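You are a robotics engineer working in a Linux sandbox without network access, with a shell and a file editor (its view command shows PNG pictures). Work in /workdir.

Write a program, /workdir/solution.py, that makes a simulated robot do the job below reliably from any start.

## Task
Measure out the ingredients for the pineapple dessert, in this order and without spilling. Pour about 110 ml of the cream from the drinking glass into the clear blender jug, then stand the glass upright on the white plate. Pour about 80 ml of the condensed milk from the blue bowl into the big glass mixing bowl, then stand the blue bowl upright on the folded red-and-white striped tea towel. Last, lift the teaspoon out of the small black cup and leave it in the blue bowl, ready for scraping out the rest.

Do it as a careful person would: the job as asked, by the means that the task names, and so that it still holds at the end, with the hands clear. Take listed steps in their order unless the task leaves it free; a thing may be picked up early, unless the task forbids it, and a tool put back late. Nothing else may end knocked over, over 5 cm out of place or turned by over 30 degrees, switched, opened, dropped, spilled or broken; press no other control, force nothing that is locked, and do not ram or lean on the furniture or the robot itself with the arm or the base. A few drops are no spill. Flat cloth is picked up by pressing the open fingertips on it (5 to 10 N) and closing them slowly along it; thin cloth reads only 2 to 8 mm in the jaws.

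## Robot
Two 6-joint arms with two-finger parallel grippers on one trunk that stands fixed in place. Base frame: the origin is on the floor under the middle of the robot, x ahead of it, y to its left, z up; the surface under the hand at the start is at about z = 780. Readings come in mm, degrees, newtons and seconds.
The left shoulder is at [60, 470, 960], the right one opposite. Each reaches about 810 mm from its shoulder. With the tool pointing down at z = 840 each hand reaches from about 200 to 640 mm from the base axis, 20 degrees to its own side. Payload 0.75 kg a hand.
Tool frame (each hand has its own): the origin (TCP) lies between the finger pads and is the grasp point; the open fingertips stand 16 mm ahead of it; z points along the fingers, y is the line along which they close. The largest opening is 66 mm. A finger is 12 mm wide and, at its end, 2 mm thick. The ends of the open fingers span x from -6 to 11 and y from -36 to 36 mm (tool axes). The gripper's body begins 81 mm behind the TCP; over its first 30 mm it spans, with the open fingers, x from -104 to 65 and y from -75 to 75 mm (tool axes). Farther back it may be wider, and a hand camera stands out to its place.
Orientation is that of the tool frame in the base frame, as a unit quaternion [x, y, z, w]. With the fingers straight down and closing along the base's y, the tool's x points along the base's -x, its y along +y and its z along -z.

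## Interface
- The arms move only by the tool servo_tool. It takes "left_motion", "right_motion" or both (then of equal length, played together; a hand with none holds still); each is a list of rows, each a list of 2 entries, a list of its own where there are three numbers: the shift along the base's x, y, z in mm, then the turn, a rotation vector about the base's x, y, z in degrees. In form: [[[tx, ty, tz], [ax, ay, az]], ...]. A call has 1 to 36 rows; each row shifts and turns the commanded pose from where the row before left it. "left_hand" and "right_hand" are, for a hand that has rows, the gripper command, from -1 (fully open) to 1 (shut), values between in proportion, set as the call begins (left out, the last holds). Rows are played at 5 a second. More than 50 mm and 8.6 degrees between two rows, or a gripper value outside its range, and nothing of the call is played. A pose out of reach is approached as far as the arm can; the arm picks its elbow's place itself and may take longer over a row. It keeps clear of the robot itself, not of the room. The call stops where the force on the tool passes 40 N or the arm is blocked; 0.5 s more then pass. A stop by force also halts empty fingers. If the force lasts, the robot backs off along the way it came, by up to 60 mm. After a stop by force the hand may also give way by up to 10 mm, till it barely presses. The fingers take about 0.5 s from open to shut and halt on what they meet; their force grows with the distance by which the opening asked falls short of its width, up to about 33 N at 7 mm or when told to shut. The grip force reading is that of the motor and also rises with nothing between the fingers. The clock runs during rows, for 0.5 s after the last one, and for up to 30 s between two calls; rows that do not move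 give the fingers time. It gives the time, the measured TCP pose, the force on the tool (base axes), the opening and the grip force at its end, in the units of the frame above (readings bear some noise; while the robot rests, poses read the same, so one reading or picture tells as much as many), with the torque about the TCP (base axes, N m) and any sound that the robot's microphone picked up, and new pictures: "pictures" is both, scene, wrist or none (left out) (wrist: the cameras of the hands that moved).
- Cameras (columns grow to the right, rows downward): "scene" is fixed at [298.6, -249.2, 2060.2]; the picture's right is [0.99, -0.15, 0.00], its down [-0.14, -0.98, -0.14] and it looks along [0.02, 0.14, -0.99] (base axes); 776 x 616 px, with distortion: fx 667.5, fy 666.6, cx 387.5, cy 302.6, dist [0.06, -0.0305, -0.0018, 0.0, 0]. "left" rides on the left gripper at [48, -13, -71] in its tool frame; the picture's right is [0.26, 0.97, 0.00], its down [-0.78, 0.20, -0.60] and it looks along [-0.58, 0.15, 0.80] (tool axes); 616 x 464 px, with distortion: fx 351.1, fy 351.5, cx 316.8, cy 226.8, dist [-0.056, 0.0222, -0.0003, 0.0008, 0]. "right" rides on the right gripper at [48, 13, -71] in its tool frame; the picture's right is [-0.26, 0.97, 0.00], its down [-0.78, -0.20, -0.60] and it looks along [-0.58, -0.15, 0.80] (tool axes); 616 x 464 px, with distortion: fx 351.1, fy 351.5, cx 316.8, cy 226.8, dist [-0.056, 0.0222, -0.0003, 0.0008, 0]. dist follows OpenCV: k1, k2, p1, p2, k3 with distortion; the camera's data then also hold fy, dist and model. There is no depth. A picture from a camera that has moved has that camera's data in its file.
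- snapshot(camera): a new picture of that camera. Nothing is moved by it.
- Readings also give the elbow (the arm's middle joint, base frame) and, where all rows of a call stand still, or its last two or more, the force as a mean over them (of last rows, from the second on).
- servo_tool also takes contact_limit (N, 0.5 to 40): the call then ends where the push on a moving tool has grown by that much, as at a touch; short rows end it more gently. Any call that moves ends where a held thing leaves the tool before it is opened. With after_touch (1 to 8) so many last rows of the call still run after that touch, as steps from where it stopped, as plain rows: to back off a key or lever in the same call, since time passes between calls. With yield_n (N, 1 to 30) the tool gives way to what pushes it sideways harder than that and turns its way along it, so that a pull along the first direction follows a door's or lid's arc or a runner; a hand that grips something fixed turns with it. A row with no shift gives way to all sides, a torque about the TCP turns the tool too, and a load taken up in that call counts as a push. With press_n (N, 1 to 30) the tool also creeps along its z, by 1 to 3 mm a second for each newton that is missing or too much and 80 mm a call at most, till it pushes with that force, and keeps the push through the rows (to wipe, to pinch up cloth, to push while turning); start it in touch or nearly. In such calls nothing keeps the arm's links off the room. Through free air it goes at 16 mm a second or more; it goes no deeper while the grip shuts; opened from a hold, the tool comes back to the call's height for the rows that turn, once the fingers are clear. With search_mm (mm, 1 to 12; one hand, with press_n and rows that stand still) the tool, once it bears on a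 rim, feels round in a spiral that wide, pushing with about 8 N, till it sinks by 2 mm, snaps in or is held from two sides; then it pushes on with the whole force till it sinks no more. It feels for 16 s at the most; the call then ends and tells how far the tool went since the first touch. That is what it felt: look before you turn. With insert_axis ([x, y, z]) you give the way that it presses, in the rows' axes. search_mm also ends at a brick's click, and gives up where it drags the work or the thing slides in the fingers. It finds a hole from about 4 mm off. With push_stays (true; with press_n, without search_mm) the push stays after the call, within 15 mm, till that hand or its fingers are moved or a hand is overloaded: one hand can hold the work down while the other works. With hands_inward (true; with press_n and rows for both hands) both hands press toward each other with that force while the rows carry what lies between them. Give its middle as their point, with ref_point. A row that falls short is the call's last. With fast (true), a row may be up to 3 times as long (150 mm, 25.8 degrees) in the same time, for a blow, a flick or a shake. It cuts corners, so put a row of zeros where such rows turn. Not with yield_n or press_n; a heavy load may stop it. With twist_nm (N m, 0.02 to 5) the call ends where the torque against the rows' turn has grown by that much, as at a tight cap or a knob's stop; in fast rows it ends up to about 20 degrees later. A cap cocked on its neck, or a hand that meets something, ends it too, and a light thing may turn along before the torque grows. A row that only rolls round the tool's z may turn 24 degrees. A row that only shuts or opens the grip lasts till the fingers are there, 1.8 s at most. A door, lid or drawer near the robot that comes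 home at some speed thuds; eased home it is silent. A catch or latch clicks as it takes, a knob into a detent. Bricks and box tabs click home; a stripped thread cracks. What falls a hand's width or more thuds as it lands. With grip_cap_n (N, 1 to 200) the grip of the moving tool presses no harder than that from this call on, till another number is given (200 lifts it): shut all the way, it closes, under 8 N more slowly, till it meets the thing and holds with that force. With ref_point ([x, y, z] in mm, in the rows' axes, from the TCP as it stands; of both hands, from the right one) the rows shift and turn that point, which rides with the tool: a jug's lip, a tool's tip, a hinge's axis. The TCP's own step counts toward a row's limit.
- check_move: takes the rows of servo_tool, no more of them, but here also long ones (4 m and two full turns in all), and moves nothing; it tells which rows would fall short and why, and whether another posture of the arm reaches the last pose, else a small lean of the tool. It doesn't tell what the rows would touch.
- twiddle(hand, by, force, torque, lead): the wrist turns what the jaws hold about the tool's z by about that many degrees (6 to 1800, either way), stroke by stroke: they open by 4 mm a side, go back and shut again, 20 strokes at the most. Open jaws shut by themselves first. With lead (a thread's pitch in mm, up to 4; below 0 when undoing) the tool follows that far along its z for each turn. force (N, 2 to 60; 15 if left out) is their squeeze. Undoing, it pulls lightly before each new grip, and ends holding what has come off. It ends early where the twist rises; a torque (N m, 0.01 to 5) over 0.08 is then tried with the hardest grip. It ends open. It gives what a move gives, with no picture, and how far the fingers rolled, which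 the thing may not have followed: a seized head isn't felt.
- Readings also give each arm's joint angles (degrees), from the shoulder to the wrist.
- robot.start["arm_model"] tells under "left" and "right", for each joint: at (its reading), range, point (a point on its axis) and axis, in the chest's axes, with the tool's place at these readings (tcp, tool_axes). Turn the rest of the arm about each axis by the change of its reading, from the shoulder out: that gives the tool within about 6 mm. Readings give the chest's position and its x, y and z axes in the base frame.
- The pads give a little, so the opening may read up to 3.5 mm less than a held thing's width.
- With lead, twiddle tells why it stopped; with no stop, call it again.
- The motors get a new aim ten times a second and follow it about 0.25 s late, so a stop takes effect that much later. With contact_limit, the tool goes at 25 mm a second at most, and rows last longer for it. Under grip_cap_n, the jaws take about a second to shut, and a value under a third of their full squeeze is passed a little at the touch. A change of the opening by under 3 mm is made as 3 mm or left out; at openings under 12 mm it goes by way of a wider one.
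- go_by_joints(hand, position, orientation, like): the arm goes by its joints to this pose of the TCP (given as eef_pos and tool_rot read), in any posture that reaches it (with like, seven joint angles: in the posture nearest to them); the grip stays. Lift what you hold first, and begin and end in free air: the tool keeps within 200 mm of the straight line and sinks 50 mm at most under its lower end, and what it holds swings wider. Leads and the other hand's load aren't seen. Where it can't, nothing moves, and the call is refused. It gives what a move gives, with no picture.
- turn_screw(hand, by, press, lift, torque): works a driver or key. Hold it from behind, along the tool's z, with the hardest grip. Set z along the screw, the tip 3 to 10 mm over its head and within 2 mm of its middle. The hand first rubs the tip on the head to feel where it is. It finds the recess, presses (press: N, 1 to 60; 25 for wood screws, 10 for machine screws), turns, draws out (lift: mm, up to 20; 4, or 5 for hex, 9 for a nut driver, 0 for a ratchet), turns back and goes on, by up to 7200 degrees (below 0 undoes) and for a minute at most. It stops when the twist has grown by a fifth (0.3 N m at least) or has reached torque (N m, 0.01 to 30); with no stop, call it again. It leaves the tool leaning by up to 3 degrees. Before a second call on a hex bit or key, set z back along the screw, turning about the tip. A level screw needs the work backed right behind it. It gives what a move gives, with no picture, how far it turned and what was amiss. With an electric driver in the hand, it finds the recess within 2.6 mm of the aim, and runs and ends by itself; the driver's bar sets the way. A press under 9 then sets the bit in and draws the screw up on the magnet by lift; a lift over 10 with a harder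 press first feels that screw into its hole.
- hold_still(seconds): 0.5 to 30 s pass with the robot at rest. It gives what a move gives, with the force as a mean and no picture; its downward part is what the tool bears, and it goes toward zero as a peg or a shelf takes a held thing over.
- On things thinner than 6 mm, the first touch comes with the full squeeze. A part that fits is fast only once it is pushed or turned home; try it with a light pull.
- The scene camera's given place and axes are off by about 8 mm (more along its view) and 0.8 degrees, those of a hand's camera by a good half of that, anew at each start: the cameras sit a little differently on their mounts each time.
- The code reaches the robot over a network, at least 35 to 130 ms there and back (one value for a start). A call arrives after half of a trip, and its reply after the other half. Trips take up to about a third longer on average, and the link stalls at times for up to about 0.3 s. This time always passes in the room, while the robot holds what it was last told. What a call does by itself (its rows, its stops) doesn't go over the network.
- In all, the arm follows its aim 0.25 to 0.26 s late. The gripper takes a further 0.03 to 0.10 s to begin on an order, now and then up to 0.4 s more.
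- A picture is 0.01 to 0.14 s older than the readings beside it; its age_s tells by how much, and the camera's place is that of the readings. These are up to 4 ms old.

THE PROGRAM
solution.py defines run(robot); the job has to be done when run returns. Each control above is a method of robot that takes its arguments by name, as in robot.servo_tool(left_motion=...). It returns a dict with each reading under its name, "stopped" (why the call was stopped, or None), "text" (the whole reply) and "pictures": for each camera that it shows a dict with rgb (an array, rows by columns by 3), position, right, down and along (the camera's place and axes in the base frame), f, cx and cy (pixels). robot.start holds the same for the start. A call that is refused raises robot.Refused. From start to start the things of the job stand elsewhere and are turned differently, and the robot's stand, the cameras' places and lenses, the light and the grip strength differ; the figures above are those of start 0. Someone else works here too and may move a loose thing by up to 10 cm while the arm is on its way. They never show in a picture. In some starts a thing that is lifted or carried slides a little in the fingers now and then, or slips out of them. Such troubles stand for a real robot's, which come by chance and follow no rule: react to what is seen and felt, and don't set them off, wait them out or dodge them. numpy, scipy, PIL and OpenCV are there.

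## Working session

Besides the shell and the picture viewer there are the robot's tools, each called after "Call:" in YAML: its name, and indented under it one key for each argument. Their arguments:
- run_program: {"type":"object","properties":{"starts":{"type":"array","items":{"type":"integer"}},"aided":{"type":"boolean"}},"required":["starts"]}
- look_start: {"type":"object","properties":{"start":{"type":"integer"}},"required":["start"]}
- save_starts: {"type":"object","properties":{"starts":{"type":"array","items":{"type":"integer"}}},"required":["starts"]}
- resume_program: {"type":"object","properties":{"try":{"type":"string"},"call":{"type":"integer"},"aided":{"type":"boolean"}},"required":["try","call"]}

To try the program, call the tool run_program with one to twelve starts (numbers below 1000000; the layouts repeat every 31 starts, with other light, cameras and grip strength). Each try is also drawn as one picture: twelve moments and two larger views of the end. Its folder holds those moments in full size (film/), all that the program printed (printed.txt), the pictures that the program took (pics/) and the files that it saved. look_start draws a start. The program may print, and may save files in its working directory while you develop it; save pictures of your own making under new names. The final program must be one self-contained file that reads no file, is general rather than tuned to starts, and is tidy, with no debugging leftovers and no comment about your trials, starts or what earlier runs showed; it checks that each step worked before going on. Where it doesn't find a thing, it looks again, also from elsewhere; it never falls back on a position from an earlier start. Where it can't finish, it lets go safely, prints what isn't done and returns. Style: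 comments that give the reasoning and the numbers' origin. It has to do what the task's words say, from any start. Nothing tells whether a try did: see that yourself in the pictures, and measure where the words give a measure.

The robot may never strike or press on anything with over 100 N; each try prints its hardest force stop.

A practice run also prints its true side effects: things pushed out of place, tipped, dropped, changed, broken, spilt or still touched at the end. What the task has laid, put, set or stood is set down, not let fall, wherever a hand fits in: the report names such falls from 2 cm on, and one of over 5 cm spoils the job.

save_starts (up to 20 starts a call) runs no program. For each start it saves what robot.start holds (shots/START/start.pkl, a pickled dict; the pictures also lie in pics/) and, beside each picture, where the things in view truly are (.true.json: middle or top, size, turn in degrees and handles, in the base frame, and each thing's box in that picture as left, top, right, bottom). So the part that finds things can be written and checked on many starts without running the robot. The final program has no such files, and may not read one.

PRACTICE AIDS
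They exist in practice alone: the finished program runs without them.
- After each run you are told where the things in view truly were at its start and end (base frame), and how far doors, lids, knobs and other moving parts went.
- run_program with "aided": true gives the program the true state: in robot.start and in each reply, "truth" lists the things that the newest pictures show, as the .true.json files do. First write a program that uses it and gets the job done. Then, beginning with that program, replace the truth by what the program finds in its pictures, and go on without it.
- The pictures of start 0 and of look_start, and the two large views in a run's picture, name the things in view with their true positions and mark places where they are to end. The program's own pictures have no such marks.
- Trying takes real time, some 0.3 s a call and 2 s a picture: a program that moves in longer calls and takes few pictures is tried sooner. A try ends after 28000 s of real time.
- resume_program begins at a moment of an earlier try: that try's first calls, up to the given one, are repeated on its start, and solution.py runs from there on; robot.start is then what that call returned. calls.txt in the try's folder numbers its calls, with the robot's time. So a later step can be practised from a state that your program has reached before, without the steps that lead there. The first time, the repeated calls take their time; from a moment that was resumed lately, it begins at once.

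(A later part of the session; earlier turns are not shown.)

```bash
cd /workdir; ls; ls dev dev/src runs; wc -l dev/src/*; cat dev/build.sh; cat dev/src/a_geo.py
```

```text
dev
pics
runs
shots
solution.py
start0
dev:
base0.py
base1.py
bowl1.py
build.sh
c1.jpg
c2.jpg
c3.jpg
cams.py
crop.jpg
crop.py
eye.py
feas.py
feas2.py
feas3.py
feas4.py
feas5.py
feas6.py
fing.py
geo.py
kin.py
m0.jpg
m12.jpg
m24.jpg
mont.py
prof.py
pv.py
s.jpg
s2.jpg
s3.jpg
sc1.pkl
sc1.py
sc2.py
sheet.py
simview.py
src
t1.py
t2.py
t3.py
t4.py
t5.py
t6.py
t7.py
tr.sh
util.py
vis0.py
zoom.py

dev/src:
a_geo.py
b_eye.py
c_vessel.py
d_job.py
z_dbg.py

runs:
003_start1
004_start1
005_start1
006_start1
007_start1
008_start1
009_start1
009_start2
010_start3
  143 dev/src/a_geo.py
  178 dev/src/b_eye.py
  154 dev/src/c_vessel.py
  372 dev/src/d_job.py
   33 dev/src/z_dbg.py
  880 total
#!/bin/bash
cd /workdir/dev; cat src/[a-y]_*.py $@ src/z_dbg.py > ../solution.py; python3 -c "import ast;ast.parse(open('../solution.py').read())"
import copy
from dataclasses import dataclass

import cv2
import numpy as np
from numpy.linalg import inv, norm
from scipy import ndimage
from scipy.optimize import least_squares
from scipy.spatial.transform import Rotation

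X, Y, Z = np.eye(3)
DEG = 180 / np.pi
TABLE = 780.0


class Trouble(Exception):
    """A step did not work out."""


class Dropped(Trouble):
    """What the hand held has left the fingers."""


def pose(p=(0, 0, 0), R=np.eye(3)):
    T = np.eye(4)
    T[:3, :3], T[:3, 3] = R, p
    return T


def turn(axis, degrees=1.0):
    return pose(R=cv2.Rodrigues(np.multiply(axis, degrees / DEG))[0])


def rotvec(T):
    return Rotation.from_matrix(T[:3, :3]).as_rotvec(degrees=True)


def apply(T, points):
    return np.asarray(points, float) @ T[:3, :3].T + T[:3, 3]


def unit(v):
    return v / max(norm(v), 1e-9)


def angle(a, b):
    return np.arctan2(norm(np.cross(a, b)), np.dot(a, b)) * DEG


def turn_onto(a, b):
    return turn(unit(np.cross(a, b)), angle(a, b))


def heading(degrees):
    return turn(Z, degrees)[:3, 0]


def step_between(A, B):
    """Shift and turn from pose A to pose B, in the base's axes."""
    return B[:3, 3] - A[:3, 3], rotvec(B @ inv(A))


def stepped(T, shift, rotation):
    return pose(T[:3, 3] + shift, (turn(rotation) @ T)[:3, :3])


def eased(n):
    """n fractions up to 1 that start and end slowly."""
    return (1 - np.cos(np.arange(1, n + 1) * np.pi / n)) / 2


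def line(A, B, pace):
    """Poses from A to B; at most pace mm and pace / 5 degrees from one to the next."""
    shift, rotation = step_between(A, B)
    n = int(np.pi / 2 * max(norm(shift), 5 * norm(rotation)) / pace) + 1
    return [stepped(A, shift * s, rotation * s) for s in eased(n)]


UPPER, FORE, WRIST, CRANK = 305.9, 300.0, 200.0, 11.31
JOINT_LOW = np.array([-175, -104, 20, -175, 15, -175])
JOINT_HIGH = np.array([175, 70, 178, 175, 126, 175])
SHOULDERS = {"left": np.array([60, 470, 960]), "right": np.array([60, -470, 960])}


def joints(side, T):
    w = T[:3, 3] - WRIST * T[:3, 2] - SHOULDERS[side]
    d = np.clip(norm(w), 50, UPPER + FORE - 0.01)
    base, rise = np.arctan2([w[1], w[2]], [w[0], norm(w[:2])]) * DEG
    a, b = (np.arccos((near**2 + d**2 - far**2) / (2 * near * d)) * DEG for near, far in ((UPPER, FORE), (FORE, UPPER)))
    x, y, z = ((turn(Z, base) @ turn(Y, b - rise))[:3, :3].T @ T[:3, :3]).T
    wrist = np.array([np.arctan2(z[1], -z[2]), np.arccos(np.clip(z[0], -1, 1)), np.arctan2(y[0], -x[0])]) * DEG
    return np.r_[base, 90 - rise - a - CRANK, a + b + CRANK, wrist]


def elbow_at(side, q):
    return SHOULDERS[side] + UPPER * (turn(Z, q[0]) @ turn(Y, q[1] + CRANK))[:3, 2]


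def tool_at(side, q):
    forearm = turn(Z, q[0]) @ turn(Y, q[1] + q[2] - 90)
    z, y, x = (forearm @ turn(X, q[3]) @ turn(Y, q[4]) @ turn(X, q[5]))[:3, :3].T
    return pose(elbow_at(side, q) + FORE * forearm[:3, 0] + WRIST * z, np.column_stack([-x, y, z]))


def swing(side, A, B):
    """Poses from A to B with all joints turning evenly."""
    a, b = joints(side, A), joints(side, B)
    n = int(max(np.abs(b - a).sum() / 6, norm(B[:3, 3] - A[:3, 3]) / 25)) + 1
    return [tool_at(side, a + (b - a) * (i + 1) / n) for i in range(n)]


def hand_balls(width):
    fingers = [(0, s * (width / 2 + y), z, r) for s in (1, -1) for y, z, r in ((2, 10, 7), (7, -12, 14), (16, -45, 26))]
    rail = [(0, y, -103, 30) for y in (-52, -25, 0, 25, 52)]
    return np.array(fingers + rail + [(-48, 0, -108, 30), (-82, 0, -108, 30), (48, 0, -88, 22), (0, 0, -150, 40), (0, 0, -200, 42)])


def gap(points, radii, obstacles):
    x, y, radius, foot, top = np.array(obstacles, float).T[..., None]
    beside = np.maximum(np.hypot(points[:, 0] - x, points[:, 1] - y) - radius, 0)
    above = np.maximum(np.maximum(points[:, 2] - top, foot - points[:, 2]), 0)
    return (np.hypot(beside, above) - radii).min()


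def clearance(side, poses, obstacles, width, load=None):
    balls = hand_balls(width)
    if load is not None:
        balls = np.vstack([balls, np.column_stack([load, np.zeros(len(load))])])
    forearms = [np.linspace(apply(T, -WRIST * Z), elbow_at(side, joints(side, T)), 4)[1:] for T in poses]
    points = np.vstack([apply(T, balls[:, :3]) for T in poses] + forearms)
    return gap(points, np.r_[np.tile(balls[:, 3], len(poses)), [45] * 3 * len(poses)], obstacles)


def joint_room(side, poses):
    q = np.array([joints(side, T) for T in poses])
    if np.abs(np.diff(q, axis=0)).max(initial=0) > 150:
        return -100
    return np.minimum(q - JOINT_LOW, JOINT_HIGH - q).min()


def merit(side, poses, obstacles, width, load=None):
    clear, room = clearance(side, poses, obstacles, width, load), joint_room(side, poses)
    return min(clear, 1.5 * room, 40) + 0.1 * min(clear, 45) + 0.1 * min(room, 35)
```

```bash
cd /workdir; cat dev/src/b_eye.py
```

```text
def mount_of(side):
    s = 1 if side == "right" else -1
    axes = [[-0.256 * s, -0.7757, -0.577], [0.9667, -0.2053 * s, -0.1526 * s], [0, -0.5967, 0.8024]]
    return pose((48, 12.7 * s, -71.5), Rotation.from_matrix(axes).as_matrix())


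class Camera:
    """A picture with the pose T that it was taken from. Hidden pixels are NaN."""

    def __init__(self, picture):
        self.rgb = picture["rgb"].astype(np.float32)
        axes = np.column_stack([picture[k] for k in ("right", "down", "along")])
        self.T = pose(picture["position"], Rotation.from_matrix(axes).as_matrix())
        self.f = np.array([picture["f"], picture.get("fy", picture["f"])])
        self.centre = np.array([picture["cx"], picture["cy"]])
        self.dist = picture.get("dist", np.zeros(5))

    def placed(self, T):
        other = copy.copy(self)
        other.T = T
        return other

    def seen_from(self, frame):
        return self.placed(inv(frame) @ self.T)

    def project(self, points):
        c = (points - self.T[:3, 3]) @ self.T[:3, :3]
        x, y = (np.clip(c[..., i] / np.maximum(c[..., 2], 1), -2, 2) for i in (0, 1))
        k1, k2, p1, p2, k3 = self.dist
        r2 = x * x + y * y
        g = 1 + r2 * (k1 + r2 * (k2 + r2 * k3))
        u = x * g + 2 * p1 * x * y + p2 * (r2 + 2 * x * x)
        v = y * g + 2 * p2 * x * y + p1 * (r2 + 2 * y * y)
        return np.stack([u, v], -1) * self.f + self.centre

    def across(self, points, ahead):
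        """Pixels of a curve's points and its normals there; ahead: points a little farther along."""
        uv = self.project(points)
        d = self.project(ahead) - uv
        return uv, np.stack([d[..., 1], -d[..., 0]], -1) / (norm(d, axis=-1, keepdims=True) + 1e-9)

    def colours(self, uv):
        return cv2.remap(self.rgb, uv.astype(np.float32), None, cv2.INTER_LINEAR, borderValue=(np.nan,) * 3)

    def hide(self, outlines):
        mask = np.zeros(self.rgb.shape[:2], np.uint8)
        for uv in outlines:
            cv2.fillConvexPoly(mask, cv2.convexHull(uv.astype(np.int32)), 1)
        self.rgb = np.where(cv2.dilate(mask, np.ones((7, 7)))[..., None], np.float32("nan"), self.rgb)


GREY = (1 / 3, 1 / 3, 1 / 3)


def find_edges(camera, uv, normals, span, mix, band=None):
    t = np.arange(-span - 16, span + 16.1, 0.25)
    profile = camera.colours(uv[:, None] + normals[:, None] * t[:, None])
    if band:
        response = (3 * band) ** 2 * ndimage.gaussian_filter1d(profile @ mix, 3 * band, order=2, truncate=3.5)
    else:
        slope = 4 * ndimage.gaussian_filter1d(profile, 4, axis=1, order=1, truncate=3)
        response = norm(slope, axis=2) if mix is None else -slope @ mix
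    response = np.nan_to_num(response, nan=-1e3)
    near = np.flatnonzero(np.abs(t) <= span)
    best = near[response[:, near].argmax(1)]
    a, b, c = (response[np.arange(len(uv)), best + k] for k in (-1, 0, 1))
    peak = (b > a) & (b >= c) & (np.minimum(a, c) > -1e3)
    at = t[best] + peak * 0.125 * (a - c) / np.minimum(a - 2 * b + c, -1e-6)
    return uv + normals * at[:, None], peak * b


FINGER = np.array([[14.0, 12.5, -11.6], [8.6, 0.2, 15.8], [-1.4, -0.2, 14.9], [-14.6, 3.4, -21.6]])


def on_fingers(points, width):
    return [((points + [0, width / 2, 0]) * [1, s, 1])[::s] for s in (1, -1)]


def fit_mount(side, camera, width):
    edges = [(a, b, n) for c in on_fingers(FINGER, width) for a, b, n in zip(c, c[1:], (14, 4, 14))]
    P = np.vstack([np.linspace(a, b, n + 2)[1:-1] for a, b, n in edges])
    ahead = P + np.vstack([np.tile((b - a) / 100, (n, 1)) for a, b, n in edges])
    nominal = mount_of(side)

    def mounted(x):
        return camera.placed(pose(x[:3]) @ nominal @ turn(x[3:]))

    shifts = np.mgrid[-12:13, -12:13, -12:13].reshape(3, -1).T
    uv, normals = camera.placed(nominal).across(P - shifts[:, None], ahead - shifts[:, None])
    outer, inner = (np.log(camera.colours(uv + s * normals).sum(-1) + 30) for s in (-3, 3))
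    x = np.r_[shifts[np.nan_to_num(np.clip(outer - inner, -0.6, 0.6)).mean(1).argmax()], 0.0, 0, 0]
    for span in (5, 2):
        uv, normals = mounted(x).across(P, ahead)
        found, strength = find_edges(camera, uv, normals, span, GREY)
        weights = normals * (strength > 2)[:, None] / 0.3
        x = least_squares(
            lambda x: np.r_[((mounted(x).project(P) - found) * weights).sum(1), x[:3] / 5, x[3:] / 0.4], x, loss="soft_l1"
        ).x
    return mounted(x).T


AROUND = np.arange(120) * 2 * np.pi / 120


def ring(radius, z=0.0, a=AROUND):
    return np.stack(np.broadcast_arrays(radius * np.cos(a), radius * np.sin(a), z), -1)


def finger_outlines(camera, width):
    wedge = np.vstack([FINGER, 2 * FINGER[0] - FINGER[1], 1.8 * FINGER[3] - 0.8 * FINGER[2]])
    root = np.vstack([ring(28, y, AROUND[::5])[:, [0, 2, 1]] + [-2, 0, -51] for y in (11, 28)])
    roots = [camera.project(P) for P in on_fingers(root, width)]
    return [camera.project(P) for P in on_fingers(wedge, width)] + [np.vstack([uv, uv + [0, 500]]) for uv in roots]


LIGHT, BLUE, RED = range(3)


def shades(rgb):
    r, g, b = np.moveaxis(np.log(rgb + 8), -1, 0)
    return np.log(rgb.mean(-1) + 8), b - r, r - g


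def match(camera, pattern, centre, reach, step, in_view):
    pad = int(max(max(sum(pairs, ())) for _, _, pairs, _ in pattern) / step) + 2
    nx, ny = np.ceil(np.broadcast_to(reach, 2) / step).astype(int)
    grid = centre + step * np.moveaxis(np.mgrid[-nx - pad : nx + pad + 1, -ny - pad : ny + pad + 1, :1], 0, -1)[:, :, 0]
    plans = {z: shades(camera.colours(camera.project(grid + z * Z))) for z in {term[0] for term in pattern}}

    def shifted(plan, dx, dy):
        move = np.array([[1, 0, pad + dy / step], [0, 1, pad + dx / step]])
        return cv2.warpAffine(plan, move, (2 * ny + 1, 2 * nx + 1), flags=cv2.INTER_LINEAR | cv2.WARP_INVERSE_MAP)

    spokes = ring(1, a=AROUND[::3])[:, :2]
    votes = cast = 0
    for z, shade, pairs, full in pattern:
        for spoke in spokes:
            at = {r: shifted(plans[z][shade], *(r * spoke)) for r in set(sum(pairs, ()))}
            vote = np.clip(np.min([at[more] - at[less] for more, less in pairs], 0) / full, -1, 1)
            votes, cast = votes + np.nan_to_num(vote), cast + np.isfinite(vote)
    score = votes / np.maximum(cast, in_view * len(spokes) * len(pattern))
    best = np.unravel_index(score.argmax(), score.shape)
    blobs = ndimage.label(score >= score[best] - 0.06)[0]
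    return grid[pad:-pad, pad:-pad][blobs == blobs[best]].mean(0), score[best]


@dataclass
class Thing:
    name: str
    top: float
    pattern: list
    solids: list


GLASS = Thing("drinking glass", 872, [(0, LIGHT, ((43, 38.3), (33.5, 38.3)), 0.06), (-42, BLUE, ((27, 42),), 0.12), (-42, LIGHT, ((27, 42),), 0.15)], [(40, 780, 872)])
JUG = Thing("blender jug", 1001, [(0, LIGHT, ((80, 73.5),), 0.25), (0, BLUE, ((73.5, 80),), 0.15), (-209, BLUE, ((39, 53),), 0.25)], [(62, 780, 880), (78, 880, 1001)])
PLATE = Thing("white plate", 800, [(0, BLUE, ((94, 105),), 0.3), (0, LIGHT, ((94, 105),), 0.2), (0, BLUE, ((70, 110),), 0.3)], [(100, 780, 800)])
BOWL = Thing("blue bowl", 841, [(0, BLUE, ((62, 72),), 0.8), (0, BLUE, ((62, 35),), 0.8)], [(67, 780, 841)])
MIXING_BOWL = Thing("mixing bowl", 881, [(0, LIGHT, ((120, 112),), 0.08), (-98, LIGHT, ((38, 50),), 0.06), (-98, LIGHT, ((68, 56),), 0.04)], [(95, 780, 830), (115, 830, 881)])
TOWEL = Thing("tea towel", 798, [(0, RED, ((r, 122),), 0.5) for r in (30, 55, 76)], [(105, 780, 799)])
CUP = Thing("black cup", 836, [(0, LIGHT, ((41, 29),), 0.6), (0, LIGHT, ((41, 15),), 0.6), (0, RED, ((41, 25),), 0.15)], [(35, 780, 836)])
THINGS = [GLASS, JUG, PLATE, BOWL, MIXING_BOWL, TOWEL, CUP]


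def jug_handle(camera, axis):
    a = AROUND[:, None]

    def light(radius, z, aside=0):
        return shades(camera.colours(camera.project(axis + ring(np.array(radius), z, a + aside / DEG))))[LIGHT]

    radii = np.arange(100, 121, 2)
    spot = np.minimum(light(radii, -14, -9), light(radii, -14, 9)) - light(radii, -14)
    radii = np.arange(80, 88)
    spout = np.minimum(light(radii + 5, 0, 180), np.minimum(light(radii, 0, 160), light(radii, 0, 200))) - light(radii, 0, 180)
    score = sum(np.nan_to_num(np.clip(cue, 0, 0.6)).max(1) for cue in (spot, spout))
    return AROUND[ndimage.gaussian_filter1d(score, 1, mode="wrap").argmax()] * DEG
```

```bash
cd /workdir; cat dev/src/c_vessel.py; cat dev/src/z_dbg.py; cat dev/util.py
```

```text
@dataclass
class Vessel:
    thing: Thing
    side: str
    receiver: Thing
    stand: Thing
    stand_z: float
    millilitres: float
    rim: float
    foot: float
    depths: tuple
    radii: tuple
    rim_mix: tuple
    rim_band: float
    rim_pattern: list
    pool_mix: tuple
    grip_radius: float
    grip_depth: float
    grip_side: int
    flare: float
    lip: float
    yaws: range
    look_from: float
    hold: float

    @property
    def height(self):
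        return self.thing.top - TABLE

    def inside(self, depth):
        return np.interp(depth, self.depths, self.radii)

    def volume(self, level):
        depth = np.linspace(level, self.depths[-1], 100)
        return np.mean(np.pi * self.inside(depth) ** 2) * (depth[-1] - level) / 1000

    def tilt_keeping(self, volume):
        tilts = np.arange(1.0, 90)
        depth = np.linspace(0, self.depths[-1], 200)
        r = self.inside(depth)
        chord = np.clip((r[0] - depth / np.tan(tilts / DEG)[:, None]) / r, -1, 1)
        kept = (r**2 * (np.arccos(chord) - chord * np.sqrt(1 - chord**2))).mean(1) * depth[-1] / 1000
        return np.interp(-volume, -kept, tilts)

    def shore(self, level, slope, a=AROUND):
        depth = level
        for _ in range(5):
            depth = level - self.inside(depth) * (slope[0] * np.cos(a) + slope[1] * np.sin(a))
        return ring(self.inside(depth), -depth, a)

    def outline(self):
        return np.vstack([ring(r, -self.height * s, AROUND[::8]) for s, r in zip((0, 0.5, 1), np.linspace(self.rim + 1, self.foot, 3))])

    def grip(self, lift=0.0):
        s = self.grip_side
        downward = pose(R=np.column_stack([s * Y, s * X, -Z]))
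        return pose(-self.grip_radius * X) @ turn(Y, -self.flare) @ pose((lift - self.grip_depth) * Z) @ downward @ turn(Y, 35)


CREAM = Vessel(
    GLASS, "right", JUG, PLATE, stand_z=789, millilitres=110, rim=38.2, foot=35, depths=(0, 84), radii=(36.9, 33.0),
    rim_mix=GREY, rim_band=1.2, rim_pattern=[(0, LIGHT, ((42, 38.2), (34.4, 38.2)), 0.3)], pool_mix=None,
    grip_radius=37, grip_depth=10, grip_side=-1, flare=0, lip=25, yaws=range(10, 121, 5), look_from=175, hold=6,
)
MILK = Vessel(
    BOWL, "left", MIXING_BOWL, TOWEL, stand_z=798, millilitres=80, rim=66.5, foot=42, depths=(0, 21, 54), radii=(63, 55, 38),
    rim_mix=(-1, 0, 1), rim_band=0, rim_pattern=[(0, BLUE, ((64, 69),), 0.6)], pool_mix=(1, 0, -0.3),
    grip_radius=64, grip_depth=13, grip_side=1, flare=20, lip=0, yaws=range(-90, 21, 5), look_from=260, hold=10,
)


@dataclass
class Sighting:
    V: np.ndarray
    level: float
    up: np.ndarray
    rim_share: float
    pool_share: float


def seen_inside(vessel, camera, points):
    flare = (vessel.inside(-points[:, 2] - 2) - vessel.inside(2 - points[:, 2])) / 4
    to_camera = camera.T[:3, 3] - points
    inward = -(to_camera[:, :2] * points[:, :2]).sum(1) / norm(points[:, :2], axis=1)
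    return (inward + flare * to_camera[:, 2]) / norm(to_camera, axis=1) > 0.06


def fit_vessel(vessel, camera, V, up, level, standing, spans):
    def placed(x):
        return V @ pose(x[:3]) @ turn([x[3], x[4], 0])

    def slope(x):
        return x[6:] / DEG * (not standing)

    def curves(x, a=AROUND):
        return [ring(vessel.rim, 0.0, a)] + ([vessel.shore(x[5], slope(x), a)] if level else [])

    def off_level(x):
        u = up @ placed(x)[:3, :3]
        return (u[:2] / u[2] + slope(x)) * DEG * bool(standing or level)

    x = np.r_[np.zeros(5), level or 0, 0, 0]
    x[6:] = -off_level(x)
    guess = x.copy()
    for span in spans:
        eye, edges = camera.seen_from(placed(x)), []
        band = vessel.rim_band and max(1, vessel.rim_band * eye.f[0] / norm(eye.T[:3, 3]))
        looks = [(vessel.rim_mix, band), (vessel.pool_mix, 0)]
        for points, ahead, (mix, band) in zip(curves(x), curves(x, AROUND + 0.01), looks):
            uv, normals = eye.across(points, ahead)
            found, strength = find_edges(eye, uv, -normals, span, mix, band)
            good = strength > max(2.0, 0.25 * np.percentile(strength, 90))
            good &= seen_inside(vessel, eye, points - 2 * Z) | bool(band)
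            edges.append((found, normals * good[:, None] / 0.3, good))

        def misfit(x):
            eye = camera.seen_from(placed(x))
            return np.concatenate([((eye.project(P) - found) * w).sum(1) for P, (found, w, _) in zip(curves(x), edges)] + [(x - guess) / 8, off_level(x) / 2])

        fit = least_squares(misfit, x, loss="cauchy", f_scale=span * 0.7, max_nfev=12)
        x = fit.x
    errors = fit.fun[:-10].reshape(len(edges), -1)
    shares = [(good & (np.abs(e) < 3)).mean() for e, (_, _, good) in zip(errors, edges)] + [0]
    return Sighting(placed(x), x[5], unit(placed(x)[:3, :3] @ np.r_[-slope(x), 1]), *shares[:2])


def find_level(vessel, camera, V, up):
    eye = camera.seen_from(V)
    u = up @ V[:3, :3]
    slopes = -u[:2] / u[2] + np.mgrid[-4:5:2, -4:5:2].reshape(2, -1).T / DEG
    shifts = np.mgrid[-4:5, -4:5, :1].reshape(3, -1).T[:, None]
    best = (-np.inf,)
    for level in np.arange(8, vessel.depths[-1] - 3, 1.0):
        points = vessel.shore(level, -u[:2] / u[2], AROUND[::2])
        points = points[seen_inside(vessel, eye, points)]
        if not len(points):
            continue
        inner, outer = (eye.colours(eye.project(points * [k, k, 1] + shifts)) for k in (0.975, 1.025))
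        contrast = norm(inner - outer, axis=2) if vessel.pool_mix is None else (inner - outer) @ vessel.pool_mix
        score = np.nan_to_num(np.clip(contrast / 35, -1, 1)).sum(1)
        best = max(best, (score.max(), level, score.argmax()))
    return best[1]


def sight_vessel(vessel, camera, V, up, reach, standing, gauge=True):
    pattern, step = (vessel.thing.pattern, 2) if reach > 30 else (vessel.rim_pattern, 1)
    eye = camera.seen_from(V)
    centre, _ = max((match(eye, pattern, z * Z, reach, step, 1) for z in range(-12, 13, 3)), key=lambda m: m[1])
    seen = fit_vessel(vessel, camera, V @ pose(centre), up, None, standing, (10, 5, 3))
    if not gauge:
        return seen
    return fit_vessel(vessel, camera, seen.V, up, find_level(vessel, camera, seen.V, up), standing, (10, 5, 3, 2))


# ---------------- development hooks ----------------
import pickle as _pickle, traceback as _tb, sys as _sys
np.set_printoptions(precision=1, suppress=True, linewidth=220)
_LOG = []; _NOTES = []
def _fmt(a):
    if isinstance(a, (float, np.floating)): return '%.2f' % a
    if isinstance(a, Sighting): return 'p %s ax %s lev %.2f up %s share %.2f %.2f' % (a.V[:3, 3], a.V[:3, 2] * DEG, a.level, a.up * DEG, a.rim_share, a.pool_share)
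    if isinstance(a, (list, tuple)): return '[' + ' '.join(map(_fmt, a)) + ']'
    return str(a)
def log(*a):
    print('#%d' % len(_LOG), *map(_fmt, a)); _NOTES.append((len(_LOG), a[0], [x.__dict__ if isinstance(x, Sighting) else x for x in a[1:]]))
class _Proxy:
    def __init__(s, robot): s._r = robot; s.start = robot.start; s.Refused = robot.Refused; s._keep('start', {}, robot.start)
    def _keep(s, name, kw, r):
        f = _sys._getframe(2); where = []
        while f and f.f_code.co_name not in ('run', '<module>'): where.append(f.f_code.co_name); f = f.f_back
        e = {k: v for k, v in r.items() if k != 'pictures'}
        e['pictures'] = {c: dict(p, rgb=cv2.imencode('.png', p['rgb'])[1]) for c, p in (r.get('pictures') or {}).items()}
        _LOG.append(dict(call=name, kw=kw, reply=e, where='<'.join(where)))
        if r.get('stopped'): print('#%d STOPPED' % len(_LOG), r['stopped'])
        for l in r.get('text', '').split('\n'):
            if 'sound' in l or 'reach' in l: print('#%d' % len(_LOG), l[:200])
    def __getattr__(s, name):
        def call(**kw):
            r = getattr(s._r, name)(**kw); s._keep(name, kw, r); return r
        return call
_run = run
def run(robot):
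    try: _run(_Proxy(robot))
    except Exception: _tb.print_exc(file=_sys.stdout)
    _pickle.dump((_LOG, _NOTES), open('log.pkl', 'wb'))
import glob,pickle,json,sys,time
exec(''.join(open(f).read() for f in sorted(glob.glob('/workdir/dev/src/[a-y]_*.py'))))
np.set_printoptions(precision=1,suppress=True,linewidth=220)
def log(*a): pass
def rundir(k): return sorted(glob.glob(f'/workdir/runs/{k}*' if '_' not in k else f'/workdir/runs/{k}'))[0]
def unpic(p): return dict(p,rgb=cv2.imdecode(p['rgb'],1))
class Shot: pass
def shots(k):
    LOG,NOTES=pickle.load(open(rundir(k)+'/log.pkl','rb')); st=LOG[0]['reply']
    M={s:fit_mount(s,Camera(unpic(st['pictures'][s])),st[s+'_width']) for s in('left','right')}; out=[]; last=st
    for i,e in enumerate(LOG):
        r=e['reply']
        if 'time_s' in r: last=r
        for c,p in r['pictures'].items():
            s=Shot(); s.i=i+1; s.side=c; s.where=e['where']; s.pic=p; s.t=last['time_s']; s.last=last; s.truth={t['name']:t for t in r.get('truth',[])}
            s.notes=[n[1:] for n in NOTES if n[0]==i+1]
            if c!='scene':
                s.T=pose(last[c+'_eef_pos'],Rotation.from_quat(last[c+'_tool_rot']).as_matrix()); s.width=last[c+'_width']; s.M=M[c]
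            out.append(s)
    return out
def camof(s,hide=True):
    c=Camera(unpic(s.pic))
    if s.side=='scene': return c
    c=c.placed(s.M)
    if hide: c.hide(finger_outlines(c,s.width))
    return c
def draw(cam,curves=(),sc=1,text=''):
    im=cv2.resize(np.nan_to_num(cam.rgb,nan=60).astype(np.uint8),None,fx=sc,fy=sc,interpolation=cv2.INTER_CUBIC)
    cols=[(255,0,0),(0,255,0),(255,0,255),(255,255,0),(0,0,255)]
    for i,c in enumerate(curves):
        uv=cam.project(c) if c.shape[-1]==3 else c
        for u,v in uv:
            if np.isfinite(u) and abs(u)<5000 and abs(v)<5000: cv2.circle(im,(int(round((u+.5)*sc-.5)),int(round((v+.5)*sc-.5))),1,cols[i%5],-1)
    cv2.putText(im,text,(5,im.shape[0]-10),0,.7,(255,255,0),2)
    return im
def sheet(f,ims,n,sc=1):
    h,w=ims[0].shape[:2]
    ims=[cv2.resize(i,(int(w*sc),int(h*sc)),interpolation=cv2.INTER_AREA if sc<1 else cv2.INTER_CUBIC) for i in ims]
    while len(ims)%n: ims.append(ims[0]*0)
    cv2.imwrite(f,np.vstack([np.hstack(ims[i:i+n]) for i in range(0,len(ims),n)])[...,::-1],[cv2.IMWRITE_JPEG_QUALITY,92])
def overlay(s,v,d,hide=False,sc=1):
    c=camof(s,hide).seen_from(d['V']); u=d['up']@d['V'][:3,:3]
    return draw(c,[ring(v.rim,0,AROUND[::2])]+([v.shore(d['level'],-u[:2]/u[2],AROUND[::2])] if d['level'] else []),sc,'#%d %.1f'%(s.i,d['level']))
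```

```bash
cd /workdir; cat dev/src/d_job.py
```

```text
class Hand:
    def __init__(self, robot, side):
        self.robot, self.side = robot, side
        self.note(robot.start)
        self.aim = self.reading
        self.lean = np.eye(4)
        self.mount = fit_mount(side, Camera(robot.start["pictures"][side]), self.width)
        self.held = None

    def note(self, reply):
        self.reading = pose(reply[self.side + "_eef_pos"], Rotation.from_quat(reply[self.side + "_tool_rot"]).as_matrix())
        self.width = reply[self.side + "_width"]

    @property
    def at(self):
        return self.reading @ self.lean

    @property
    def up(self):
        return self.at[2, :3]

    def level_by(self, up):
        self.lean = turn_onto(up, self.reading[2, :3])

    def play(self, aims, opening=None, still=0):
        aims = list(aims)
        aims += (aims or [self.aim])[-1:] * still
        for first in range(0, len(aims), 36):
            part = aims[first : first + 36]
            rows = [np.array(step_between(a, b)).tolist() for a, b in zip([self.aim] + part, part)]
            order = {self.side + "_motion": rows}
            if opening is not None:
                order[self.side + "_hand"] = 1 - opening / 33
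            reply = self.robot.servo_tool(**order)
            self.note(reply)
            self.aim = self.reading if reply["stopped"] else part[-1]
            if reply["stopped"]:
                kind = Dropped if self.held is not None and self.width < 1 else Trouble
                raise kind(f"the {self.side} arm stopped: {reply['stopped']}")

    def follow(self, poses, **options):
        shift, rotation = step_between(self.at, self.aim @ self.lean)
        shift, rotation = unit(shift) * min(norm(shift), 40), unit(rotation) * min(norm(rotation), 9)
        aims = [stepped(T, shift, rotation) @ inv(self.lean) for T in poses]
        self.play(line(self.aim, aims[0], 35) + aims[1:], **options)

    def trace(self, poses, **options):
        shift, rotation = step_between(poses[0], self.at)
        self.follow([stepped(T, shift * s, rotation * s) for T, s in zip(poses[1:], 1 - eased(len(poses) - 1))], **options)

    def reach(self, goal, pace, within=2.0, **options):
        for _ in range(4):
            self.follow(line(self.at, goal, pace), still=1, **options)
            shift, rotation = step_between(self.at, goal)
            if norm(shift) < within and norm(rotation) < within / 2:
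                break

    def wait(self, seconds):
        self.note(self.robot.hold_still(seconds=seconds))

    def look(self):
        camera = Camera(self.robot.snapshot(camera=self.side)["pictures"][self.side]).placed(self.mount)
        camera.hide(finger_outlines(camera, self.width))
        return camera

    def bulk(self):
        balls = hand_balls(self.width)
        elbow = elbow_at(self.side, joints(self.side, self.reading))
        arm = np.vstack([np.linspace(apply(self.reading, -WRIST * Z), elbow, 8), np.linspace(elbow, SHOULDERS[self.side], 8)])
        load = np.empty((0, 3)) if self.held is None else apply(self.at, self.held)
        return np.vstack([apply(self.at, balls[:, :3]), arm]), np.r_[balls[:, 3], [45] * len(arm)], load


def raised(T, height):
    return pose(height * Z) @ T


def upright(place, z, yaw):
    return pose((*place[:2], z)) @ turn(Z, yaw)


def yaw_of(T):
    return np.arctan2(T[1, 0], T[0, 0]) * DEG


def squared(V):
    """A held vessel's pose in the tool frame, spun so that the fingers are at its -x."""
    x, y, _ = -inv(V)[:3, 3]
    return V @ turn(Z, np.arctan2(y, x) * DEG)


class Job:
    def __init__(self, robot):
        self.robot = robot
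        self.hands = {side: Hand(robot, side) for side in SHOULDERS}
        self.places = {}
        self.handle = None
        self.scene_error = np.zeros(3)
        self.in_hand = None

    def scene(self):
        camera = Camera(self.robot.snapshot(camera="scene")["pictures"]["scene"]).seen_from(pose(self.scene_error))
        for hand in self.hands.values():
            centres, radii, load = hand.bulk()
            camera.hide([camera.project(ring(r + 10, a=AROUND[::8]) + c) for c, r in zip(centres, radii)])
            if len(load):
                camera.hide([camera.project(load)])
        return camera

    def survey(self, things):
        camera, missing = self.scene(), []
        for thing in things:
            place, score = match(camera, thing.pattern, np.array([460, -60, thing.top]), (300, 580), 2, 0.8)
            log("survey", thing.name, place, score)
            if score < 0.5:
                missing.append(thing)
                continue
            self.places[thing.name] = place
            if thing is JUG:
                self.handle = jug_handle(camera, place)
        return missing

    def obstacles(self, *left_out):
        solids = [(0, 0, 5000, 0, TABLE), (-1820, 0, 2000, 0, 835)]
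        for thing in THINGS:
            if thing in left_out or thing.name not in self.places:
                continue
            place = self.places[thing.name]
            solids += [(*place[:2], *solid) for solid in thing.solids]
            if thing is JUG:
                solids += [(*(place + r * heading(self.handle))[:2], 16, foot, 1001) for r, foot in ((108, 880), (85, 860), (-70, 950))]
            if thing is CUP:
                solids.append((*place[:2], 60, 850, 890))
        return solids

    def travel(self, hand, goal, opening=None):
        start, goal = hand.aim, goal @ inv(hand.lean)
        ways = []
        for first in (0, 50, 100, 160):
            for last in (0, 50, 100, 160):
                A, B = raised(start, first), raised(goal, last)
                if all(norm(tool_at(hand.side, joints(hand.side, T))[:3, 3] - T[:3, 3]) < 1 and joints(hand.side, T)[4] < 126 for T, h in ((A, first), (B, last)) if h):
                    way = line(start, A, 35) + swing(hand.side, A, B) + line(B, goal, 35)
                    ways.append((min(clearance(hand.side, way[1:], self.obstacles(), 66), 60) - (first + last) / 20, way))
        score, way = max(ways, key=lambda w: w[0])
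        log("travel", score)
        hand.play(way, opening=opening, still=1)

    def park(self, hand):
        out = 1 if hand.side == "left" else -1
        self.travel(hand, tool_at(hand.side, [35 * out, -15, 95, 0, 100, 0]), opening=66)

    def best_yaw(self, vessel, poses_at, obstacles, load=None):
        score, yaw = max((merit(vessel.side, poses_at(yaw), obstacles, 33, load), yaw) for yaw in vessel.yaws)
        log("yaw", yaw, score)
        if score < 3:
            raise Trouble(f"no free way for the {vessel.thing.name}")
        return yaw

    def view_of(self, vessel, V):
        hand = self.hands[vessel.side]
        target = apply(hand.mount, vessel.look_from * unit(np.array([0.05 * vessel.grip_side * -1, -0.27, 1])))
        R = (V @ vessel.grip())[:3, :3]
        return pose(V[:3, 3] - R @ target, R)

    def sight_standing(self, vessel, V, reach, gauge):
        hand = self.hands[vessel.side]
        seen = sight_vessel(vessel, hand.look(), inv(hand.at) @ V, hand.up, reach, True, gauge)
        log("standing", seen)
        if seen.rim_share < 0.2:
            raise Trouble(f"the {vessel.thing.name} is not where it was")
        if gauge and min(seen.rim_share, seen.pool_share) > 0.4:
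            hand.level_by(seen.up)
        return pose(apply(hand.at, seen.V[:3, 3]), V[:3, :3]), seen

    def inspect(self, vessel, V):
        hand = self.hands[vessel.side]
        self.travel(hand, self.view_of(vessel, V), opening=66)
        for _ in range(3):
            V, seen = self.sight_standing(vessel, V, 130, True)
            if norm(step_between(hand.at, self.view_of(vessel, V))[0]) < 10:
                break
            hand.reach(self.view_of(vessel, V), 30, within=6)
        return V, vessel.volume(seen.level)

    def pick(self, vessel):
        hand, thing = self.hands[vessel.side], vessel.thing
        place = self.places[thing.name]

        def poses_at(yaw):
            V = upright(place, thing.top, yaw)
            return [V @ vessel.grip(), V @ vessel.grip(45), self.view_of(vessel, V), raised(V @ vessel.grip(), 150)]

        V = upright(place, thing.top, self.best_yaw(vessel, poses_at, self.obstacles(thing)))
        V, volume = self.inspect(vessel, V)
        error = (place - V[:3, 3]) * [1, 1, 0]
        self.scene_error = self.scene_error + error
        self.places = {name: p - error for name, p in self.places.items()}
        place = V[:3, 3]
        V = upright(place, place[2], self.best_yaw(vessel, poses_at, self.obstacles(thing)))
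        lifts = [55, 30, 0]
        for _ in range(12):
            hand.reach(V @ vessel.grip(lifts[0]), 20, within=2 if len(lifts) < 3 else 5, opening=33)
            V, seen = self.sight_standing(vessel, V, 130, len(lifts) == 3)
            miss = norm(step_between(hand.at, V @ vessel.grip(lifts[0]))[0])
            log("miss", lifts[0], miss, V[:3, 3])
            if miss > 12:
                hand.reach(hand.at @ inv(vessel.grip(lifts[0])) @ vessel.grip(55), 20, within=6)
                lifts = [55, 30, 0]
            elif lifts[0]:
                lifts.pop(0)
            elif miss < 2.5:
                break
        self.places[thing.name] = V[:3, 3]
        self.in_hand = inv(vessel.grip())
        hand.play([], opening=0, still=6)
        if hand.width < 1.5:
            raise Trouble(f"the fingers missed the {thing.name}")
        self.check_hold(vessel)
        return volume

    def check_hold(self, vessel, gauge=True):
        hand = self.hands[vessel.side]
        seen = sight_vessel(vessel, hand.look(), self.in_hand, hand.up, 14, False, gauge)
        log("held", seen, vessel.volume(seen.level))
        if gauge and seen.rim_share > 0.25 and seen.pool_share > 0.2:
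            self.in_hand = squared(seen.V)
            hand.level_by(seen.up)
        hand.held = apply(self.in_hand, vessel.outline())
        return seen

    def held_at(self, vessel):
        return self.hands[vessel.side].at @ self.in_hand

    def bring(self, vessel, V, pace=12, within=4.0):
        self.hands[vessel.side].reach(V @ inv(self.in_hand), pace, within)

    def carry(self, vessel, goal):
        hand, start = self.hands[vessel.side], self.held_at(vessel)
        start = upright(start[:3, 3], start[2, 3], yaw_of(start))
        obstacles, to_tool = self.obstacles(vessel.thing), inv(self.in_hand)
        best = (-np.inf,)
        for aside in [np.zeros(3)] + [r * heading(a) for r in (40, 90) for a in range(0, 360, 45)]:
            for share in (0, 0.5):
                for height in {max(start[2, 3], goal[2, 3]) + h for h in (0, 40)}:
                    via = upright(start[:3, 3] + aside, height, yaw_of(start) + share * (yaw_of(goal) - yaw_of(start)))
                    corners = [via, upright(goal[:3, 3], height, yaw_of(goal)), goal]
                    way = [T @ to_tool for A, B in zip([start] + corners, corners) for T in line(A, B, 45)]
                    score = merit(vessel.side, way[1:], obstacles, 5, hand.held) - norm(aside) / 30 - height / 20
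                    best = max(best, (score, corners, score + height / 20), key=lambda b: b[0])
        log("carry", best[2], [c[:3, 3] for c in best[1]])
        for corner in best[1]:
            self.bring(vessel, corner, 16, within=12)

    def lift(self, vessel):
        V = self.held_at(vessel)
        V = upright(V[:3, 3], V[2, 3] + 35, yaw_of(V))
        self.bring(vessel, V, 8, within=12)
        self.check_hold(vessel)
        self.bring(vessel, V, 8)
        self.check_hold(vessel)

    def pouring_pose(self, vessel, yaw, tilt):
        place = self.places[vessel.receiver.name]
        V = turn(Z, yaw + vessel.lip) @ turn(Y, tilt) @ pose(-vessel.rim * X) @ turn(Z, -vessel.lip)
        lowest = apply(V, vessel.outline())[:, 2].min()
        return pose(place - 5 * heading(yaw + vessel.lip) + (32 - lowest) * Z) @ V

    def tip(self, vessel, yaw, onset, tilt):
        hand = self.hands[vessel.side]

        def sweep(start, end, pace, lift=0):
            n = int(abs(end - start) / pace * np.pi / 2) + 1
            hand.trace([raised(self.pouring_pose(vessel, yaw, start + (end - start) * s), lift * s) @ inv(self.in_hand) for s in np.r_[0, eased(n)]], still=1)

        def tilt_now():
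            return angle(self.held_at(vessel)[:3, 2], Z)

        dry = min(onset, tilt) - 8
        sweep(0, dry, 3)
        self.bring(vessel, self.pouring_pose(vessel, yaw, dry), 6)
        self.check_hold(vessel, False)
        sweep(dry, tilt - 2, 1)
        for _ in range(4):
            short = tilt - tilt_now()
            if short < 0.15:
                break
            V = self.held_at(vessel)
            lip = pose(apply(V, vessel.rim * heading(vessel.lip)))
            hand.follow([lip @ turn(unit(np.cross(Z, V[:3, 2])), short * s) @ inv(lip) @ hand.at for s in eased(3)], still=2)
        hand.wait(vessel.hold)
        reached = tilt_now()
        log("tipped", tilt, reached)
        self.check_hold(vessel, False)
        sweep(tilt, 0, 3, lift=15)
        self.bring(vessel, self.pouring_pose(vessel, yaw, 0), 8)
        return reached

    def pour(self, vessel, volume):
        hand = self.hands[vessel.side]
        end = vessel.tilt_keeping(volume - vessel.millilitres) + 4

        def poses_at(yaw):
            return [self.pouring_pose(vessel, yaw, tilt) @ inv(self.in_hand) for tilt in np.linspace(0, end, 6)]

        yaw = self.best_yaw(vessel, poses_at, self.obstacles(vessel.thing))
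        self.carry(vessel, self.pouring_pose(vessel, yaw, 0))
        self.bring(vessel, self.pouring_pose(vessel, yaw, 0), 8)
        self.check_hold(vessel)
        self.bring(vessel, self.pouring_pose(vessel, yaw, 0), 8, within=2)
        hand.wait(3)
        now = vessel.volume(self.check_hold(vessel).level)
        self.scene()
        log("volume standing", volume, "held", now)
        keep, offset = now - vessel.millilitres, 0
        for reserve in (3.5, 0.7, 0, 0, 0):
            if now - keep < 3:
                break
            reached = self.tip(vessel, yaw, vessel.tilt_keeping(now), vessel.tilt_keeping(keep) - reserve - offset)
            hand.wait(28)
            before, now = now, vessel.volume(self.check_hold(vessel).level)
            offset = vessel.tilt_keeping(now) - reached if before - now > 3 else offset - 1
            log("stage", before, now, "short", now - keep, "offset", offset)

    def set_down(self, vessel):
        hand = self.hands[vessel.side]
        place, top = self.places[vessel.stand.name], vessel.stand_z + vessel.height

        def poses_at(yaw):
            return [upright(place, top + h, yaw) @ inv(self.in_hand) for h in (0, 60, 150)] + [self.view_of(vessel, upright(place, top, yaw))]

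        V = upright(place, top, self.best_yaw(vessel, poses_at, self.obstacles(vessel.thing, vessel.stand)))
        self.carry(vessel, raised(V, 60))
        self.scene()
        self.check_hold(vessel)
        self.bring(vessel, raised(V, 22), 8, within=3)
        self.check_hold(vessel)
        self.bring(vessel, raised(V, 15), 8, within=3)
        sag = hand.aim[2, 3] - hand.reading[2, 3]
        for _ in range(14):
            hand.play(line(hand.aim, raised(hand.aim, -5), 3))
            eased_by = sag - (hand.aim[2, 3] - hand.reading[2, 3])
            log("down", self.held_at(vessel)[2, 3] - top, eased_by)
            if eased_by > 18:
                break
        V = self.held_at(vessel)
        V = upright(V[:3, 3], V[2, 3], yaw_of(V))
        hand.held = None
        hand.play([], opening=20, still=4)
        hand.play([], opening=33, still=2)
        hand.reach(hand.at @ inv(vessel.grip()) @ vessel.grip(60), 10, within=12)
        self.places[vessel.thing.name] = V[:3, 3]
        return self.inspect(vessel, V)[1]

    def measure_out(self, vessel):
        self.survey(THINGS)
        volume = self.pick(vessel)
        self.lift(vessel)
        self.pour(vessel, volume)
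        left = self.set_down(vessel)
        log("RESULT", vessel.thing.name, volume, left, volume - left)
        self.park(self.hands[vessel.side])


def run(robot):
    job = Job(robot)
    for hand in job.hands.values():
        job.park(hand)
    for vessel in (CREAM, MILK):
        job.measure_out(vessel)
```

View /workdir/start0/pics/000_scene.png

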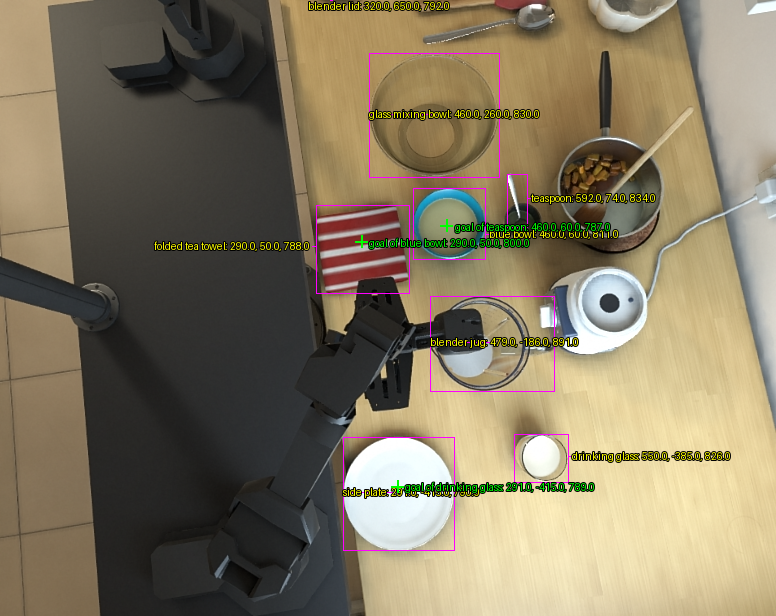

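```bash
cd /workdir/dev; sed -i 's/grip_radius=37, grip_depth=10, grip_side=-1, flare=0, lip=25, yaws=range(10, 121, 5)/grip_radius=37, grip_depth=10, grip_side=1, flare=0, lip=-25, yaws=range(-35, 41, 5)/' src/c_vessel.py; grep -n "grip_side=" src/c_vessel.py; cat t6.py; ./build.sh
```

```text
65:    grip_radius=37, grip_depth=10, grip_side=1, flare=0, lip=-25, yaws=range(-35, 41, 5), look_from=175, hold=6,
70:    grip_radius=64, grip_depth=13, grip_side=1, flare=20, lip=0, yaws=range(-90, 21, 5), look_from=260, hold=10,
from util import *
for s in shots('010'):
    for n in s.notes:
        if n[0]=='standing':
            d=n[1][0]; print(s.i,sight_vessel(CREAM,camof(s),d['V'],d['up'],130,True,True).__dict__)
j=Job.__new__(Job); j.places={'blender jug':np.array([430,-130,1001.]),'white plate':np.array([287,-421,800.])}; j.handle=90
class H: mount=mount_of('right')
j.hands={'right':H}
for yaw in range(-20,181,10):
    V=upright([484,-286],872,yaw); v=CREAM; P=[V @ v.grip(), V @ v.grip(45), j.view_of(v, V), raised(V @ v.grip(), 150)]
    print(yaw,[round(clearance('right',[T],j.obstacles(),33)) for T in P],[round(joint_room('right',[T])) for T in P],joints('right',P[0]),joints('right',P[2]))
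```

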